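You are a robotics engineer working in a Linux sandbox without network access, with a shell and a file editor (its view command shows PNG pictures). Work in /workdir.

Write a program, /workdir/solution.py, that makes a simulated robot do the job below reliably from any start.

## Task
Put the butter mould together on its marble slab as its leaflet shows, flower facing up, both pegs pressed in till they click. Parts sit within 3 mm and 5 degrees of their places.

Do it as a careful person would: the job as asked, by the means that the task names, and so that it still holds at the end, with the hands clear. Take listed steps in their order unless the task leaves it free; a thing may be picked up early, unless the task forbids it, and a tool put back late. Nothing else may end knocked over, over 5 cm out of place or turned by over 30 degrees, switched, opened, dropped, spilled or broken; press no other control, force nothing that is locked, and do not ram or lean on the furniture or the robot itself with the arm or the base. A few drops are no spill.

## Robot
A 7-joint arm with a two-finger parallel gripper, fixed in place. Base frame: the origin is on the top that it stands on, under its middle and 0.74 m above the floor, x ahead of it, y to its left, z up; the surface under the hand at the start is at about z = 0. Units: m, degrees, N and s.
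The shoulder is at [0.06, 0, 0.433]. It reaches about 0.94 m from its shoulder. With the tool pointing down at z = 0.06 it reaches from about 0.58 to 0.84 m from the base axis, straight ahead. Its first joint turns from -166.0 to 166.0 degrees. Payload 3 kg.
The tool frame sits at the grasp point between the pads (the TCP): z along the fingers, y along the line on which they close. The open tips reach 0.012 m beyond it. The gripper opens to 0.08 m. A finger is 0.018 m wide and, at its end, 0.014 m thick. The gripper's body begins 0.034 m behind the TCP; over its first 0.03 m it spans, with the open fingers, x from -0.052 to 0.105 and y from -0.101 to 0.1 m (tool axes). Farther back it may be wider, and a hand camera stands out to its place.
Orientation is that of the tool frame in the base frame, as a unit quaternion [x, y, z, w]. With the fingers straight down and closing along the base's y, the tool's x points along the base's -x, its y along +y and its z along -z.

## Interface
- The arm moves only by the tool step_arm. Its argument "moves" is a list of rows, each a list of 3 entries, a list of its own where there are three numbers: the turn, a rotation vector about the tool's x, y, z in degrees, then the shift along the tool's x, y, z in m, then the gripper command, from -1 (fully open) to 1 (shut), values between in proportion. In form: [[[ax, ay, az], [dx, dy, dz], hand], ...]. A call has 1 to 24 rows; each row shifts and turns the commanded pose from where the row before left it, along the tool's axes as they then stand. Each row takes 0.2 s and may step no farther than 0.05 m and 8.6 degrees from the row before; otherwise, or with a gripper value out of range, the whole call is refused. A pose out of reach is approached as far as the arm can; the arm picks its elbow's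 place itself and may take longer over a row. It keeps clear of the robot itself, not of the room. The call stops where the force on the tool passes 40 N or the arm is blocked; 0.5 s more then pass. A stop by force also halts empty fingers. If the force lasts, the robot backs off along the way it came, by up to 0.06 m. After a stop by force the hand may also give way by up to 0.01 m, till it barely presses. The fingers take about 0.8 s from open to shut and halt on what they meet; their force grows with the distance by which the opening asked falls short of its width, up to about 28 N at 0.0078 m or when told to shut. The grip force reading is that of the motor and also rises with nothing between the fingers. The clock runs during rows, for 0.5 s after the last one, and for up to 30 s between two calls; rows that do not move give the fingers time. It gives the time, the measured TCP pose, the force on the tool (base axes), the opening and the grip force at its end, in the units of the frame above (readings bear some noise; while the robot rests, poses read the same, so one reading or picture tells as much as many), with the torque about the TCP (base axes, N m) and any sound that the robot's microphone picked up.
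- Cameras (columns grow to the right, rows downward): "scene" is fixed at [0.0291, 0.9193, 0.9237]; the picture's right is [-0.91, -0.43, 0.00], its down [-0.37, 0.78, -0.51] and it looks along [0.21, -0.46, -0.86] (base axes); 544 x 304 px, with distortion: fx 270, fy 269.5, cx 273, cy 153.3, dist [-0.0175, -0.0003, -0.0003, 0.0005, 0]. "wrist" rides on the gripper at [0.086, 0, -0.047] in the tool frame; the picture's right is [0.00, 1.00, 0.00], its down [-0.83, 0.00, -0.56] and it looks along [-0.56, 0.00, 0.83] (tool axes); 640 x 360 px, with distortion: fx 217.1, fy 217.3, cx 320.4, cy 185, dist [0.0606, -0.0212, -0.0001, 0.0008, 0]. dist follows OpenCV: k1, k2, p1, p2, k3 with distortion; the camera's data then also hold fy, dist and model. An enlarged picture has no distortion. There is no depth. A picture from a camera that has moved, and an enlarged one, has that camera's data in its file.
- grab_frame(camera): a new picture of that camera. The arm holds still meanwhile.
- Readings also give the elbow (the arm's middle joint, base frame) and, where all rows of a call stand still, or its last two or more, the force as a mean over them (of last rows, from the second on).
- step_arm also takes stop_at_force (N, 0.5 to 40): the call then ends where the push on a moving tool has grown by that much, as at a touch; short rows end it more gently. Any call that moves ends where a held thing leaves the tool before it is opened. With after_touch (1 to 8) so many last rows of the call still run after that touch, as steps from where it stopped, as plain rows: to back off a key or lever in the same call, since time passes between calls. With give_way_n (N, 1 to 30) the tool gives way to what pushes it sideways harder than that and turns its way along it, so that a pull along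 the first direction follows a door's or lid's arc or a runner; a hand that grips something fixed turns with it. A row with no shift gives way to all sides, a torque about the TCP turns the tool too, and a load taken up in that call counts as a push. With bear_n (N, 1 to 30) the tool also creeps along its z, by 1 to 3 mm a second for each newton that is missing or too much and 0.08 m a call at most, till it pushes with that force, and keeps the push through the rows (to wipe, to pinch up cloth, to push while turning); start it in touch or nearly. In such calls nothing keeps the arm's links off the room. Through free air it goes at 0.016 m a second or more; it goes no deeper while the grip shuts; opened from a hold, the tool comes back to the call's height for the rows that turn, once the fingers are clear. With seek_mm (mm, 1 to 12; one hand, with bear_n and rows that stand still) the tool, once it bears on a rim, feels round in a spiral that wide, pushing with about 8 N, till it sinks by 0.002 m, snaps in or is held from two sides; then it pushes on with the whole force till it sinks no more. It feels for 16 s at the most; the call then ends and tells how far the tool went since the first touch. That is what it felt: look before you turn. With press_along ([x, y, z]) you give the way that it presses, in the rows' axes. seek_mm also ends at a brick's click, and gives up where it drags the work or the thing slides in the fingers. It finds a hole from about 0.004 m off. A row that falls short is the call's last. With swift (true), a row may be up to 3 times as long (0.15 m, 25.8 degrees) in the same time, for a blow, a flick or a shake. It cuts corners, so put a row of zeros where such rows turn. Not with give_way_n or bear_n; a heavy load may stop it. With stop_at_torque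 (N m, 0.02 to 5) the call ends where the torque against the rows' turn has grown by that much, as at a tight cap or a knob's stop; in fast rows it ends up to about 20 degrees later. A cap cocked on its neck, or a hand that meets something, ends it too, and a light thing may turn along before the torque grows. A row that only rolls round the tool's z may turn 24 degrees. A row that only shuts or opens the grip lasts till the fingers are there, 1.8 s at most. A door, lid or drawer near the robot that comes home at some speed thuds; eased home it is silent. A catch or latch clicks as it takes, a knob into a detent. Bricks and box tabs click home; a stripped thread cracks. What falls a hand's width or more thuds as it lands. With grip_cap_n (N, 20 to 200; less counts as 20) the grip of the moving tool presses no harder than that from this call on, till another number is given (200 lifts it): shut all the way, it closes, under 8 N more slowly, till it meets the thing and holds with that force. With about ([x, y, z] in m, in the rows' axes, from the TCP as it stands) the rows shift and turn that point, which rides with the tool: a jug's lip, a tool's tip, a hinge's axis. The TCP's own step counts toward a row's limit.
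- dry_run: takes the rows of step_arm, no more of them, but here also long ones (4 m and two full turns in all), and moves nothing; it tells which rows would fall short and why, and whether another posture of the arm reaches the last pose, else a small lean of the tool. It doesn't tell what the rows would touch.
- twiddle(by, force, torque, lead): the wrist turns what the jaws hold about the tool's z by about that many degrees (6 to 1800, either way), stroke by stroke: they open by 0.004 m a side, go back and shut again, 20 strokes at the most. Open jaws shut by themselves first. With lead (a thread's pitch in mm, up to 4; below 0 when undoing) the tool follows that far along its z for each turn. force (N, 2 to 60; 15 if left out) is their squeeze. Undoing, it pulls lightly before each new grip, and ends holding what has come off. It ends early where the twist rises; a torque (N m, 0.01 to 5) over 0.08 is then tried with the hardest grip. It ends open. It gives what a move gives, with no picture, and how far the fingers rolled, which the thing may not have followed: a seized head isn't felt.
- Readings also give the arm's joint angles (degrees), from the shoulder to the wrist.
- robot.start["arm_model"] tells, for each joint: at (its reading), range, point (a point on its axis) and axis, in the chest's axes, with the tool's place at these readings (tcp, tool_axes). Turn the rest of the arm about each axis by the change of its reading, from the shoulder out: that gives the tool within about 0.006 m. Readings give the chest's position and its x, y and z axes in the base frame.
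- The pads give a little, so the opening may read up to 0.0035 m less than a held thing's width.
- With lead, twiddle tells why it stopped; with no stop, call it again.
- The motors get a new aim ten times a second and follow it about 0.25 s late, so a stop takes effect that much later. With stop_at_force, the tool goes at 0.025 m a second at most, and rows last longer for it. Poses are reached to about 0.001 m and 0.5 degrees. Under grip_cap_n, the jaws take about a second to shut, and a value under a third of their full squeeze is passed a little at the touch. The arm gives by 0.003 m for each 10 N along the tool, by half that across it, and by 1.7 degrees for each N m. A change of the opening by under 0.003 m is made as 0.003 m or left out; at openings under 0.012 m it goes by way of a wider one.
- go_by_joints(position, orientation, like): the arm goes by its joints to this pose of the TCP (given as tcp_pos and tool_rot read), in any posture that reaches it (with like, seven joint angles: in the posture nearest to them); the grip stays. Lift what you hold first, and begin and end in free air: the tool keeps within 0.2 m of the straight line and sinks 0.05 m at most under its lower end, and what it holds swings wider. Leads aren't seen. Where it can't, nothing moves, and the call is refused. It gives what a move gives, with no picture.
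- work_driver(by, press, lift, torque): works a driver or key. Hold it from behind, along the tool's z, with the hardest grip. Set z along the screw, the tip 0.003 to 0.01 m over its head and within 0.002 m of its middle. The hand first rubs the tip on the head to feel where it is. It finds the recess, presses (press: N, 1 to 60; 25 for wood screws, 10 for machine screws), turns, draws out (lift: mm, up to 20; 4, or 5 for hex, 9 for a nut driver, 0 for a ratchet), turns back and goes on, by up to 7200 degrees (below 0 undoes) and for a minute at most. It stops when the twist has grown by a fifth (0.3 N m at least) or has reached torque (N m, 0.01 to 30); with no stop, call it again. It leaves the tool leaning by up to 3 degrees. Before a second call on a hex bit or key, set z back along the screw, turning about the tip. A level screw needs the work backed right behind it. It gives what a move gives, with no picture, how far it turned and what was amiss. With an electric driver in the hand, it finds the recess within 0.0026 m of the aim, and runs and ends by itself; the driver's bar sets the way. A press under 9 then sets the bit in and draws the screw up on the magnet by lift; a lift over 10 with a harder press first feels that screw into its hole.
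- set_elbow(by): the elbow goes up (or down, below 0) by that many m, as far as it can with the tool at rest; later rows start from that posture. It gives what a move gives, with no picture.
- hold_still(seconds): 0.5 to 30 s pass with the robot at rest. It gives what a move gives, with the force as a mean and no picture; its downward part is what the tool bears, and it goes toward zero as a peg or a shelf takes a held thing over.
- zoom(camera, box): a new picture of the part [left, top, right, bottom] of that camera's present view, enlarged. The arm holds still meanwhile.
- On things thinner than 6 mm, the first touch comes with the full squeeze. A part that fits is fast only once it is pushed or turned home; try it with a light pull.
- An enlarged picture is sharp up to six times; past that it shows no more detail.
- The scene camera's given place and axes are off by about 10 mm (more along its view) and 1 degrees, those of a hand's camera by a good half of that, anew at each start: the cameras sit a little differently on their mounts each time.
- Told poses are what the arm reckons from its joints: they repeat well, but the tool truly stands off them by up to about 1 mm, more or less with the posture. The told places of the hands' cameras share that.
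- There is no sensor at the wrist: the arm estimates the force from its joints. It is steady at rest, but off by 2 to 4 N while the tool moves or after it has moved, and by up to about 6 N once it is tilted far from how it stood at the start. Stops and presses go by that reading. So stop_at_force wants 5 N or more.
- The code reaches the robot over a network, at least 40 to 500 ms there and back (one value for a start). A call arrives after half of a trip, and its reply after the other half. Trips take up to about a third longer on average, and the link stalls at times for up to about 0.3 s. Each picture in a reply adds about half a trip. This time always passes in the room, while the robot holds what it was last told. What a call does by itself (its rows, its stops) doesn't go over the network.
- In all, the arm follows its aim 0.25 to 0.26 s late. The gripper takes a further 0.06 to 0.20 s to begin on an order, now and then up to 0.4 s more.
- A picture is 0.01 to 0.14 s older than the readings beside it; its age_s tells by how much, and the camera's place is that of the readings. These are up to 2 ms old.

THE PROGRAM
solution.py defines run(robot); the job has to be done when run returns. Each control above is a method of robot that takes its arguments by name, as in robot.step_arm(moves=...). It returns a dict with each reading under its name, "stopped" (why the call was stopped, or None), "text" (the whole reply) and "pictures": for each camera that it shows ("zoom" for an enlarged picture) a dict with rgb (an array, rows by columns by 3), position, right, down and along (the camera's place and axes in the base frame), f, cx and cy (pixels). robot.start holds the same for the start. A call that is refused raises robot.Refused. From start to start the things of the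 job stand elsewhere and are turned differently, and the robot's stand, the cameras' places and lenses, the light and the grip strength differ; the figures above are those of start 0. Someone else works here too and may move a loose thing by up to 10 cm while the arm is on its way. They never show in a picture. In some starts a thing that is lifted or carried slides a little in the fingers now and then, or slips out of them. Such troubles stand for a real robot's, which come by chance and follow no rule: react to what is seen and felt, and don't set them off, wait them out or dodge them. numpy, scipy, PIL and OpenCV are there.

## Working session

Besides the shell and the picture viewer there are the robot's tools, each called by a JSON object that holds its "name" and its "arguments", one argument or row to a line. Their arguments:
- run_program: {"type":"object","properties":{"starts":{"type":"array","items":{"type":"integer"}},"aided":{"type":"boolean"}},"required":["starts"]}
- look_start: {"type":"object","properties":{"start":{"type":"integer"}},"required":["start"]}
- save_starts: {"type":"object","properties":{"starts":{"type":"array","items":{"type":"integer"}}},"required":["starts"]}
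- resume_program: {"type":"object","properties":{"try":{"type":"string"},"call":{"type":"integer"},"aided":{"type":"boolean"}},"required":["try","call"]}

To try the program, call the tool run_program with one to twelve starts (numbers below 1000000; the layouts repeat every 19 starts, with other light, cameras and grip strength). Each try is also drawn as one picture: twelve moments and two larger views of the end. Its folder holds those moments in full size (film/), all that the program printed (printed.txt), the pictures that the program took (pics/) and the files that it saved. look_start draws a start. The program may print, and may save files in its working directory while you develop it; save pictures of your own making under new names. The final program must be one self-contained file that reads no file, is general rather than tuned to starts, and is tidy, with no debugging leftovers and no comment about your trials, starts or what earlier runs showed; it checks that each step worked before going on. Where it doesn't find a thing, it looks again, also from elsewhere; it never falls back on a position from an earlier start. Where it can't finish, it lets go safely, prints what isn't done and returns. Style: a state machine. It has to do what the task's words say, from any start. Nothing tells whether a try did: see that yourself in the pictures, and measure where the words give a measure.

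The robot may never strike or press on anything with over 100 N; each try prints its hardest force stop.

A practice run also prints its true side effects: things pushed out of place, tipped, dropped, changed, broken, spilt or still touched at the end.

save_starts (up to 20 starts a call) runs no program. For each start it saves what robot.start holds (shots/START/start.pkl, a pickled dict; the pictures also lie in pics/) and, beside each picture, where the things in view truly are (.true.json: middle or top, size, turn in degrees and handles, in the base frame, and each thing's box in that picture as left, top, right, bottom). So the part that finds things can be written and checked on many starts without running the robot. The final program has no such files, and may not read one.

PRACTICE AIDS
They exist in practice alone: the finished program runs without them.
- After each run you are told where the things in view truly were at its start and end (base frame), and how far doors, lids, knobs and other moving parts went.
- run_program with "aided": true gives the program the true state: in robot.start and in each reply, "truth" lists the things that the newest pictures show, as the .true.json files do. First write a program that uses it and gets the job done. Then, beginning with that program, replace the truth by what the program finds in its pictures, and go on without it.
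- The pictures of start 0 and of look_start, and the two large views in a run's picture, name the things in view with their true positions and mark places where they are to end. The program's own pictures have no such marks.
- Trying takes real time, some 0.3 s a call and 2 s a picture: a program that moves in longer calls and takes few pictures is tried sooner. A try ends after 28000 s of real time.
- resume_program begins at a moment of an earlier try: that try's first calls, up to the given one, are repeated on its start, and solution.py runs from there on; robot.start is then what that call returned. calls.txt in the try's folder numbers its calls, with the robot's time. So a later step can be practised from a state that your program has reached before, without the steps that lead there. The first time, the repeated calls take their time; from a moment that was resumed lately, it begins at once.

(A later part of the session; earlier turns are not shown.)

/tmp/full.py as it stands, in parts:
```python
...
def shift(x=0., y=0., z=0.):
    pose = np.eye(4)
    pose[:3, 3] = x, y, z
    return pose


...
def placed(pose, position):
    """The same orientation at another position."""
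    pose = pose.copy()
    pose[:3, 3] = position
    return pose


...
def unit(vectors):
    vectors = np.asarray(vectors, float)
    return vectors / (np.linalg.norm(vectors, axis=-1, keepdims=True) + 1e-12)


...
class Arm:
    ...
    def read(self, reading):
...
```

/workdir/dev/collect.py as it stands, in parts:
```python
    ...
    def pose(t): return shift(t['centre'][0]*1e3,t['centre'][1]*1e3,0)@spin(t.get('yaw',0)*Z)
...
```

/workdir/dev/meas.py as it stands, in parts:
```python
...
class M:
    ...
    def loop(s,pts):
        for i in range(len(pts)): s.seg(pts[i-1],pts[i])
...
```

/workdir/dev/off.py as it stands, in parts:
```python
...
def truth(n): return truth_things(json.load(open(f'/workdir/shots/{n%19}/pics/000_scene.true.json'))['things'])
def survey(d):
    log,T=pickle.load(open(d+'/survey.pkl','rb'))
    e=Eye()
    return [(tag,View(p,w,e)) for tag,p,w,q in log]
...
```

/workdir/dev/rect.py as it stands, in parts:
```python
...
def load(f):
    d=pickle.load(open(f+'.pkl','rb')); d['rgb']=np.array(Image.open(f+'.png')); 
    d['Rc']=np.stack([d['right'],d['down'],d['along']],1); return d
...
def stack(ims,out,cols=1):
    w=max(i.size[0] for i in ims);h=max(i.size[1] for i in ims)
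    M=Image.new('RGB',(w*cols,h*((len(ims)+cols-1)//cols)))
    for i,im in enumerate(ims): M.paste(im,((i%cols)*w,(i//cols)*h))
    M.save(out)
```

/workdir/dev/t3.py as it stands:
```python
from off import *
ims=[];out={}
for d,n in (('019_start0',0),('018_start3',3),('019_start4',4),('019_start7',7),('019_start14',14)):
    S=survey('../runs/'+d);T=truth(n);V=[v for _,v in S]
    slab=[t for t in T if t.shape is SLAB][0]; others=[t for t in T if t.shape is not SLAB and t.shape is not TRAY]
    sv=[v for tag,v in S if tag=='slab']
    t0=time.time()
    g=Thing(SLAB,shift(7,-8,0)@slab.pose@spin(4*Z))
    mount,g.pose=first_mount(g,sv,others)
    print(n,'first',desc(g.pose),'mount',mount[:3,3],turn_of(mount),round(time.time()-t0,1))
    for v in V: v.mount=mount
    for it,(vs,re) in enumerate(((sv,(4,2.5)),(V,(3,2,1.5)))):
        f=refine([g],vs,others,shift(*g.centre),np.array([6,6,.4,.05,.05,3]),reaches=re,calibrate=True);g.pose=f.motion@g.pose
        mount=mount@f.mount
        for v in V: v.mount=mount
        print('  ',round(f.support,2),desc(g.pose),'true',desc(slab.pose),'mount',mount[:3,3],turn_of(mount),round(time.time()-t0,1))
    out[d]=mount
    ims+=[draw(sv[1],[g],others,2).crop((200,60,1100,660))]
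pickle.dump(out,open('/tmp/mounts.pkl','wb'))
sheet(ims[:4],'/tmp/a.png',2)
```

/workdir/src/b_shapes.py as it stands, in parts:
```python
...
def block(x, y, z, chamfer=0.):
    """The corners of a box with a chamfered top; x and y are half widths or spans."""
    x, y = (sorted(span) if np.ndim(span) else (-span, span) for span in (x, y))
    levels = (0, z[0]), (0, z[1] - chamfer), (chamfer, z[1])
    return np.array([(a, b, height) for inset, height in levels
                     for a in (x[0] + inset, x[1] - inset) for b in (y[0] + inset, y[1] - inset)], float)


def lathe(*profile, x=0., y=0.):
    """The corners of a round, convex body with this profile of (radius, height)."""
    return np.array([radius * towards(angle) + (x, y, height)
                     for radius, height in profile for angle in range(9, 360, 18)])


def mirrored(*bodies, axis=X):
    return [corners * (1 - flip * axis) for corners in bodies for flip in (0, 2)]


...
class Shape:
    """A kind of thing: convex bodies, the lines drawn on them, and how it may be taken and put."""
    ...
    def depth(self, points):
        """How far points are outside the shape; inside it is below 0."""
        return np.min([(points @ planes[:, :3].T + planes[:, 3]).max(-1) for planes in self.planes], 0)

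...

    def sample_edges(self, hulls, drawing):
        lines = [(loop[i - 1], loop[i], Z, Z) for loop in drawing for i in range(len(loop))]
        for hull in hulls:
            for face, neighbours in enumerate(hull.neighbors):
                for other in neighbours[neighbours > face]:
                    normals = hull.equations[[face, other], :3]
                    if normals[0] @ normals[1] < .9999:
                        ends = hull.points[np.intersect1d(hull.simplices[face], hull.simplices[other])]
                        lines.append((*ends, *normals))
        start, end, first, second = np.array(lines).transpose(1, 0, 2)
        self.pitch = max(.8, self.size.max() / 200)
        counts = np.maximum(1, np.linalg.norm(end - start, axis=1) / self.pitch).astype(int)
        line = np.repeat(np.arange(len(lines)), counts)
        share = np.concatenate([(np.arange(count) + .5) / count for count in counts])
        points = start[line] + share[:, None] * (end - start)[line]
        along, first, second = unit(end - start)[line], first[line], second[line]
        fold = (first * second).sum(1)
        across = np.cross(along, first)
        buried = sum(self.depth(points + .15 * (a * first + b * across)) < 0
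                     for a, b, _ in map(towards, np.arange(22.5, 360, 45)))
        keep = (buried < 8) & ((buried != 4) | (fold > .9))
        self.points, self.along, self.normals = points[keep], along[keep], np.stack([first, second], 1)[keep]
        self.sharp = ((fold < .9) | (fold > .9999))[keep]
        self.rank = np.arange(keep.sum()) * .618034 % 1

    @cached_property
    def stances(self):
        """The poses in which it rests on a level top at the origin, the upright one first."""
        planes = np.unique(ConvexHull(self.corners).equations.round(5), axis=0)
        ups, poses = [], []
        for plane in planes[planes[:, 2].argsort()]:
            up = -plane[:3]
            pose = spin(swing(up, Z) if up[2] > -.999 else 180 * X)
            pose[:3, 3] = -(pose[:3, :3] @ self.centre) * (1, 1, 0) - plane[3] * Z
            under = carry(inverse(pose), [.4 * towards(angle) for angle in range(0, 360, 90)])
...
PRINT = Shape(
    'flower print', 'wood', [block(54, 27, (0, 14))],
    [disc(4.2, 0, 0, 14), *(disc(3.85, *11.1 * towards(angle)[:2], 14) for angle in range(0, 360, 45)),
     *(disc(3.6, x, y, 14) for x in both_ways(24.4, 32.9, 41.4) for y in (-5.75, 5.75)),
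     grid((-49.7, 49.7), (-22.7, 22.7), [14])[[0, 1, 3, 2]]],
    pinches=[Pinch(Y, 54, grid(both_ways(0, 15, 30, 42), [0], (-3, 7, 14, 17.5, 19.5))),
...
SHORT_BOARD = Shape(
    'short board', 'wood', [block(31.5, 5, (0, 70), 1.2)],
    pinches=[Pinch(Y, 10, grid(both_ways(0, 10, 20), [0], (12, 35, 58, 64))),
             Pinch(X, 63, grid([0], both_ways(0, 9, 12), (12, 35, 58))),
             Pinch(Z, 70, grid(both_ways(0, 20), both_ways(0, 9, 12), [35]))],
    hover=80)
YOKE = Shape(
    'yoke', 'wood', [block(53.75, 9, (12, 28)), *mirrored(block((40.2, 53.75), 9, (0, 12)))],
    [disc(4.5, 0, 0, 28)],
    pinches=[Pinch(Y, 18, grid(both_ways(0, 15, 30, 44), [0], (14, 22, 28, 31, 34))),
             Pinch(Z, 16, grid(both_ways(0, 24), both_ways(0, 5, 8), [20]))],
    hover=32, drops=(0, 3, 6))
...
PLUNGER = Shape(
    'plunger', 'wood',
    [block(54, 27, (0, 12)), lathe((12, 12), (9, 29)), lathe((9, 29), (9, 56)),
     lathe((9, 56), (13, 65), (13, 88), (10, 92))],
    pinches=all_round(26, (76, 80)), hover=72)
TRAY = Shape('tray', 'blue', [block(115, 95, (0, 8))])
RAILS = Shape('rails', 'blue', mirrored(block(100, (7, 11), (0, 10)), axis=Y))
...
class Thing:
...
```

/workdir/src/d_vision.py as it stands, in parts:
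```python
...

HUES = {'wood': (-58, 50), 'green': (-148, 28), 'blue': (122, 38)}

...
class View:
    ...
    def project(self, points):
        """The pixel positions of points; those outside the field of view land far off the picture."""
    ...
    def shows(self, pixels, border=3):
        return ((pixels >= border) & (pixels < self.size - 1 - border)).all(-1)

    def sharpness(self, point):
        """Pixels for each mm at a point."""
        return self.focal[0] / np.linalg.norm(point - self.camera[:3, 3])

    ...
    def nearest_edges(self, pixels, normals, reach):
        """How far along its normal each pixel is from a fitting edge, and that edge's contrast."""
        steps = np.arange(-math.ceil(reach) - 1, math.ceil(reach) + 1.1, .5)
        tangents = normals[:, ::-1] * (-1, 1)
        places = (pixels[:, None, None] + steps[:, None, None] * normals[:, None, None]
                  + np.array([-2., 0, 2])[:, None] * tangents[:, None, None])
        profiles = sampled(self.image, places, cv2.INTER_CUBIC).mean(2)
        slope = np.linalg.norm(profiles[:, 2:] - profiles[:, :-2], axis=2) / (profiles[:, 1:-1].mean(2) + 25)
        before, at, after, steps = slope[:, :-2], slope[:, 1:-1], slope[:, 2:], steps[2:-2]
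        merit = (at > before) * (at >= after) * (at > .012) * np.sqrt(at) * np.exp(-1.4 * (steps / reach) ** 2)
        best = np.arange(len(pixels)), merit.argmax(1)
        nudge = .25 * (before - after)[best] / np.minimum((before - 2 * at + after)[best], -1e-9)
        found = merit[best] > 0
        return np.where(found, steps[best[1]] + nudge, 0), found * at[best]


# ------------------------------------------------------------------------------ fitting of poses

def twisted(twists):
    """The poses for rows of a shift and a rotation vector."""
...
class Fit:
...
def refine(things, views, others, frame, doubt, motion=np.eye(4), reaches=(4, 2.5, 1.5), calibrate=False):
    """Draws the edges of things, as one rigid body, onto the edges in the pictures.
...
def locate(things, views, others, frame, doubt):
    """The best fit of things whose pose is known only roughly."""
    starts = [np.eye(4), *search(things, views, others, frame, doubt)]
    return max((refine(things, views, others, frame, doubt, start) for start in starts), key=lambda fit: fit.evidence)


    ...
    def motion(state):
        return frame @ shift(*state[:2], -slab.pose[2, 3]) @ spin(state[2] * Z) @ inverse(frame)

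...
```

View /tmp/a.png

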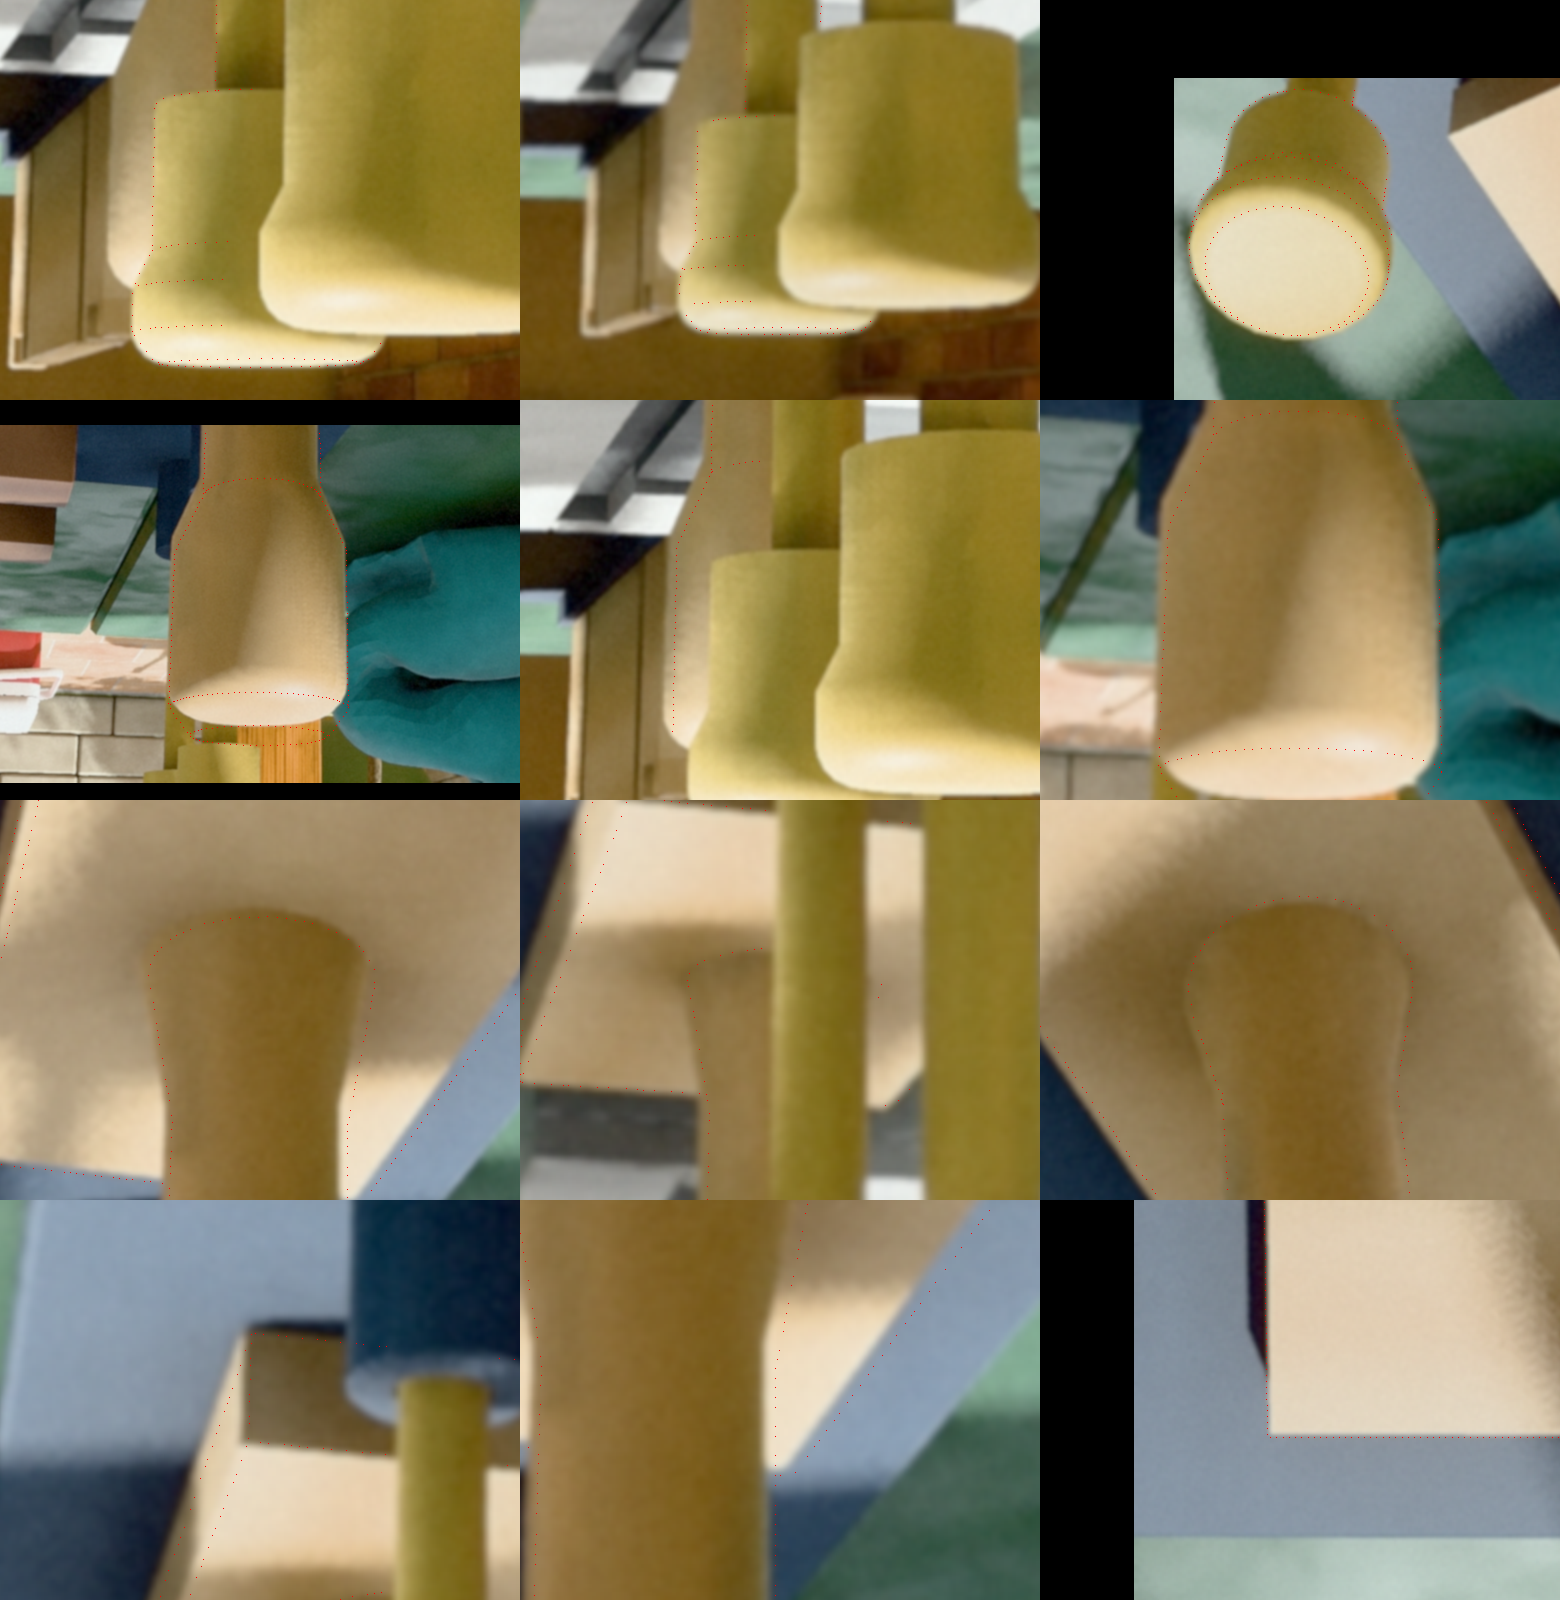

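```bash
cd /workdir; python3 - <<'E'
s=open('src/b_shapes.py').read()
a=s.index("    def sample_edges(");b=s.index("    @cached_property\n    def stances")
s=s[:a]+'''    def sample_edges(self, hulls, drawing):
        """Points along all edges. A sharp edge shows as a line, any other only as a silhouette."""
        lines = [(loop[i - 1], loop[i], Z, Z, (True, False, 0)) for loop in drawing for i in range(len(loop))]
        for hull in hulls:
            turned = len(hull.points) > 24
            for face, neighbours in enumerate(hull.neighbors):
                for other in neighbours[neighbours > face]:
                    normals = hull.equations[[face, other], :3]
                    fold = normals[0] @ normals[1]
                    if fold < .9999:
                        ends = hull.points[np.intersect1d(hull.simplices[face], hull.simplices[other])]
                        lines.append((*ends, *normals, (fold < .4 or not turned, True, turned)))
        start, end, first, second, kind = np.array(lines, float).transpose(1, 0, 2)
        self.pitch = max(.8, self.size.max() / 200)
        counts = np.maximum(1, np.linalg.norm(end - start, axis=1) / self.pitch).astype(int)
        line = np.repeat(np.arange(len(lines)), counts)
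        share = np.concatenate([(np.arange(count) + .5) / count for count in counts])
        points = start[line] + share[:, None] * (end - start)[line]
        along, first, second = unit(end - start)[line], first[line], second[line]
        sharp, folded, turned = kind[line].T > 0
        buried = sum(self.depth(points + .15 * (a * first + b * np.cross(along, first))) < 0
                     for a, b, _ in map(towards, np.arange(22.5, 360, 45)))
        keep = (buried < 8) & ~(sharp & folded & (np.abs(buried - 4) <= turned))
        self.points, self.along, self.sharp = points[keep], along[keep], sharp[keep]
        self.normals = np.stack([first, second], 1)[keep]
        self.rank = np.arange(keep.sum()) * .618034 % 1

'''+s[b:]
open('src/b_shapes.py','w').write(s)
E
cd dev; cat > t6.py <<'E'
from off import *
M=pickle.load(open('/tmp/mounts.pkl','rb'));D=[]
for d,n in (('019_start0',0),('018_start3',3),('019_start4',4),('019_start7',7),('019_start14',14)):
    V=[v for _,v in survey('../runs/'+d)];V[0].eye.mount=M[d];T=truth(n)
    D.append((V,T))
def scan(shape,build,th,steps,z=8):
    C=[]
    for V,T in D:
        t=[t for t in T if t.shape is shape and abs(t.pose[2,3]-z)<.5]
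        if not t: continue
        t=t[0];vs=sorted([v for v in V if v.shows(v.project(t.centre),20)],key=lambda v:-v.sharpness(t.centre))[:6];oth=[o for o in T if o is not t]
        f=locate([t],vs,oth,shift(*t.centre),np.array([2,2,.05,.05,.05,1]));C.append((f.motion@t.pose,vs,oth))
    def ev(th):
        sh=build(th);return sum(refine([Thing(sh,p)],vs,oth,placed(np.eye(4),p[:3,3]),np.array([1,1,.05,.05,.05,.5]),reaches=(2,1.5)).evidence for p,vs,oth in C)
    for k,vals in steps:
        r=[ev({**th,k:v}) for v in vals];th[k]=vals[int(np.argmax(r))];print(shape.name,k,dict(zip(vals,map(round,r))))
    print(th)
scan(PLUNGER,lambda t:Shape('','',[block(t['x'],t['y'],(0,t['h']),t['c']),lathe((12,t['h']),(9,t['a'])),lathe((9,t['a']),(9,t['b'])),lathe((9,t['b']),(13,t['d']),(13,t['e']),(10,92))]),dict(x=54,y=27,h=12,c=0,a=29,b=56,d=65,e=88),
 [('h',[12,13,14,15]),('x',[53.5,54,54.5]),('y',[26.5,27,27.5]),('c',[0,1]),('a',[24,27,30]),('b',[53,56,59]),('d',[62,65,68]),('e',[87,89,90.5]),('h',[12,13,13.5,14,14.5])])
scan(PRINT,lambda t:Shape('','',[block(t['x'],t['y'],(0,t['h']))]),dict(x=54,y=27,h=14),[('h',[13,13.5,14,14.5]),('x',[53.5,54,54.5]),('y',[26.5,27,27.5])])
scan(YOKE,lambda t:Shape('','',[block(t['x'],t['y'],(t['l'],t['h'])), *mirrored(block((t['i'],t['x']),t['y'],(0,t['l'])))]),dict(x=53.75,y=9,h=28,l=12,i=40.2),[('h',[27,27.5,28,28.5]),('x',[53.3,53.75,54.2]),('y',[8.5,9,9.5]),('l',[10,11,12,13]),('i',[39,40.2,41.5])])
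scan(TRAY,lambda t:Shape('','',[block(t['x'],t['y'],(0,t['h']),t['c'])]),dict(x=115,y=95,h=8,c=0),[('h',[6,7,8,9]),('c',[0,1,2]),('x',[114,115,116]),('y',[94,95,96])],0)
E
time python3 t6.py
```

```text
plunger h {12: 1006, 13: 1215, 14: 1294, 15: 1159}
plunger x {53.5: 1159, 54: 1294, 54.5: 1262}
plunger y {26.5: 902, 27: 1294, 27.5: 1431}
plunger c {0: 1431, 1: 1278}
plunger a {24: 1428, 27: 1433, 30: 1417}
plunger b {53: 1425, 56: 1433, 59: 1424}
plunger d {62: 1373, 65: 1433, 68: 1409}
plunger e {87: 1417, 89: 1445, 90.5: 1353}
plunger h {12: 1299, 13: 1416, 13.5: 1423, 14: 1445, 14.5: 1326}
{'x': 54, 'y': 27.5, 'h': 14, 'c': 0, 'a': 27, 'b': 56, 'd': 65, 'e': 89}
flower print h {13: 887, 13.5: 927, 14: 902, 14.5: 843}
flower print x {53.5: 788, 54: 927, 54.5: 946}
flower print y {26.5: 623, 27: 946, 27.5: 1060}
{'x': 54.5, 'y': 27.5, 'h': 13.5}
yoke h {27: 628, 27.5: 635, 28: 619, 28.5: 580}
yoke x {53.3: 606, 53.75: 635, 54.2: 642}
yoke y {8.5: 409, 9: 642, 9.5: 642}
yoke l {10: 567, 11: 633, 12: 642, 13: 601}
yoke i {39: 616, 40.2: 642, 41.5: 630}
{'x': 54.2, 'y': 9, 'h': 27.5, 'l': 12, 'i': 40.2}
tray h {6: 1600, 7: 1401, 8: 1245, 9: 1100}
tray c {0: 1600, 1: 1867, 2: 1303}
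tray x {114: 1363, 115: 1867, 116: 1750}
tray y {94: 1302, 95: 1867, 96: 1728}
{'x': 115, 'y': 95, 'h': 6, 'c': 1}
real	0m31.893s
user	0m46.420s
sys	0m1.055s
```

```bash
cd /workdir; python3 - <<'E'
s=open('src/d_vision.py').read()
a=s.index("        slope = np.linalg.norm(profiles[:, 2:]");b=s.index("\n\n# ------------------------------------------------------------------------------ fitting")
s=s[:a]+'''        contrast = np.linalg.norm(profiles[:, 3:-1] - profiles[:, 1:-3], axis=2) / (profiles[:, 2:-2].mean(2) + 25)
        light = np.maximum(profiles, 0) ** GAMMA
        slope = np.linalg.norm(light[:, 2:] - light[:, :-2], axis=2)
        before, at, after, steps = slope[:, :-2], slope[:, 1:-1], slope[:, 2:], steps[2:-2]
        merit = (at > before) * (at >= after) * (contrast > .012) * np.sqrt(contrast) * np.exp(-1.4 * (steps / reach) ** 2)
        best = np.arange(len(pixels)), merit.argmax(1)
        nudge = .25 * (before - after)[best] / np.minimum((before - 2 * at + after)[best], -1e-9)
        found = merit[best] > 0
        return np.where(found, steps[best[1]] + nudge, 0), found * contrast[best]
'''+s[b:]
s=s.replace("HUES = {","GAMMA = 1.\nHUES = {")
open('src/d_vision.py','w').write(s)
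s=open('src/b_shapes.py').read()
s=s.replace('''[block(54, 27, (0, 12)), lathe((12, 12), (9, 29)), lathe((9, 29), (9, 56)),
     lathe((9, 56), (13, 65), (13, 88), (10, 92))]''','''[block(54, 27, (0, 14)), lathe((12, 14), (9, 27)), lathe((9, 27), (9, 56)),
     lathe((9, 56), (13, 65), (13, 89), (10, 92))]''').replace("[block(115, 95, (0, 8))]","[block(115, 95, (0, 6), 1)]")
open('src/b_shapes.py','w').write(s)
s=open('dev/t3.py').read()
s=s.replace("    for v in V: v.mount=mount\n    for it","    V[0].eye.mount=mount\n    for it").replace("for v in V: v.mount=mount","V[0].eye.mount=mount").replace("from off import *","from off import *\nimport full;full.GAMMA=float(sys.argv[1])").replace("    print(n,'first'","    (n,'first'").replace("        print('  ',round","        if it: print('  ',round")
open('dev/t3.py','w').write(s)
s=open('dev/t6.py').read()
s=s[:s.index("scan(PLUNGER")].replace("from off import *","from off import *\nimport full;full.GAMMA=float(sys.argv[1])")+'''
scan(PRINT,lambda t:Shape('','',[block(t['x'],t['y'],(0,t['h']))]),dict(x=54,y=27,h=14),[('y',[26.7,27,27.3]),('x',[53.7,54,54.3]),('h',[13.5,14,14.5])])
scan(YOKE,lambda t:Shape('','',[block(t['x'],t['y'],(t['l'],t['h'])), *mirrored(block((t['i'],t['x']),t['y'],(0,t['l'])))]),dict(x=53.75,y=9,h=28,l=12,i=40.2),[('y',[8.7,9,9.3]),('x',[53.5,53.75,54]),('h',[27.5,28,28.5])])
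scan(SHORT_BOARD,lambda t:Shape('','',[block(t['x'],t['y'],(0,t['h']),1.2)]),dict(x=31.5,y=5,h=70),[('y',[4.7,5,5.3]),('x',[31.2,31.5,31.8]),('h',[69.5,70,70.5])])
'''
open('dev/t6.py','w').write(s)
E
cd dev; for g in 1 2; do python3 t3.py $g; python3 t6.py $g; done
```

```text
   0.74 262.7 477.2 0.1 yaw -95.8 tilt 0.0 true 262.0 477.0 0.0 yaw -96.0 tilt 0.0 mount [-1.06 -7.57  7.84] [-0.25  0.23  0.37] 3.8
   0.71 325.1 -78.2 0.1 yaw -128.2 tilt 0.0 true 325.0 -78.0 0.0 yaw -128.0 tilt 0.0 mount [3.77 5.49 4.39] [-0.3  -0.05 -0.32] 4.2
   0.71 363.8 -60.1 0.2 yaw 145.7 tilt 0.0 true 365.0 -59.0 0.0 yaw 146.0 tilt 0.0 mount [-2.68 -4.31 -8.01] [ 0.36 -0.44 -0.48] 4.1
   0.7 329.3 183.4 0.1 yaw 90.2 tilt 0.0 true 329.0 185.0 0.0 yaw 90.0 tilt 0.0 mount [-3.02  0.39 -0.58] [-0.28  0.69  0.33] 4.0
   0.68 279.5 303.3 0.3 yaw -5.1 tilt 0.0 true 280.0 303.0 0.0 yaw -5.0 tilt 0.0 mount [ 1.77 -0.36  6.4 ] [-0.42  0.3  -0.05] 4.0
flower print y {26.7: 978, 27: 1083, 27.3: 1045}
flower print x {53.7: 1043, 54: 1083, 54.3: 1070}
flower print h {13.5: 1116, 14: 1083, 14.5: 1019}
{'x': 54, 'y': 27, 'h': 13.5}
yoke y {8.7: 674, 9: 691, 9.3: 701}
yoke x {53.5: 687, 53.75: 701, 54: 692}
yoke h {27.5: 704, 28: 701, 28.5: 681}
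{'x': 53.75, 'y': 9.3, 'h': 27.5, 'l': 12, 'i': 40.2}
short board y {4.7: 460, 5: 556, 5.3: 605}
short board x {31.2: 589, 31.5: 605, 31.8: 605}
short board h {69.5: 594, 70: 605, 70.5: 591}
{'x': 31.8, 'y': 5.3, 'h': 70}
   0.76 262.7 477.2 0.1 yaw -95.7 tilt 0.0 true 262.0 477.0 0.0 yaw -96.0 tilt 0.0 mount [-1.25 -7.89  7.42] [-0.31  0.25  0.36] 4.2
   0.72 325.2 -78.2 0.2 yaw -128.2 tilt 0.0 true 325.0 -78.0 0.0 yaw -128.0 tilt 0.0 mount [3.91 5.36 3.88] [-0.33 -0.07 -0.32] 4.2
   0.73 363.8 -60.2 0.2 yaw 145.6 tilt 0.0 true 365.0 -59.0 0.0 yaw 146.0 tilt 0.0 mount [-2.51 -4.21 -8.44] [ 0.36 -0.47 -0.48] 4.1
   0.72 329.4 183.4 0.2 yaw 90.2 tilt 0.0 true 329.0 185.0 0.0 yaw 90.0 tilt 0.0 mount [-2.7   0.61 -1.2 ] [-0.26  0.65  0.33] 4.3
   0.7 279.6 303.3 0.4 yaw -5.1 tilt 0.0 true 280.0 303.0 0.0 yaw -5.0 tilt 0.0 mount [ 1.63 -0.54  5.76] [-0.45  0.31 -0.05] 4.5
flower print y {26.7: 1083, 27: 1039, 27.3: 994}
flower print x {53.7: 1068, 54: 1083, 54.3: 1068}
flower print h {13.5: 1082, 14: 1083, 14.5: 1041}
{'x': 54, 'y': 26.7, 'h': 14}
yoke y {8.7: 666, 9: 656, 9.3: 626}
yoke x {53.5: 656, 53.75: 666, 54: 680}
yoke h {27.5: 672, 28: 680, 28.5: 668}
{'x': 54, 'y': 8.7, 'h': 28, 'l': 12, 'i': 40.2}
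short board y {4.7: 550, 5: 597, 5.3: 620}
short board x {31.2: 612, 31.5: 620, 31.8: 600}
short board h {69.5: 617, 70: 620, 70.5: 614}
{'x': 31.5, 'y': 5.3, 'h': 70}
```

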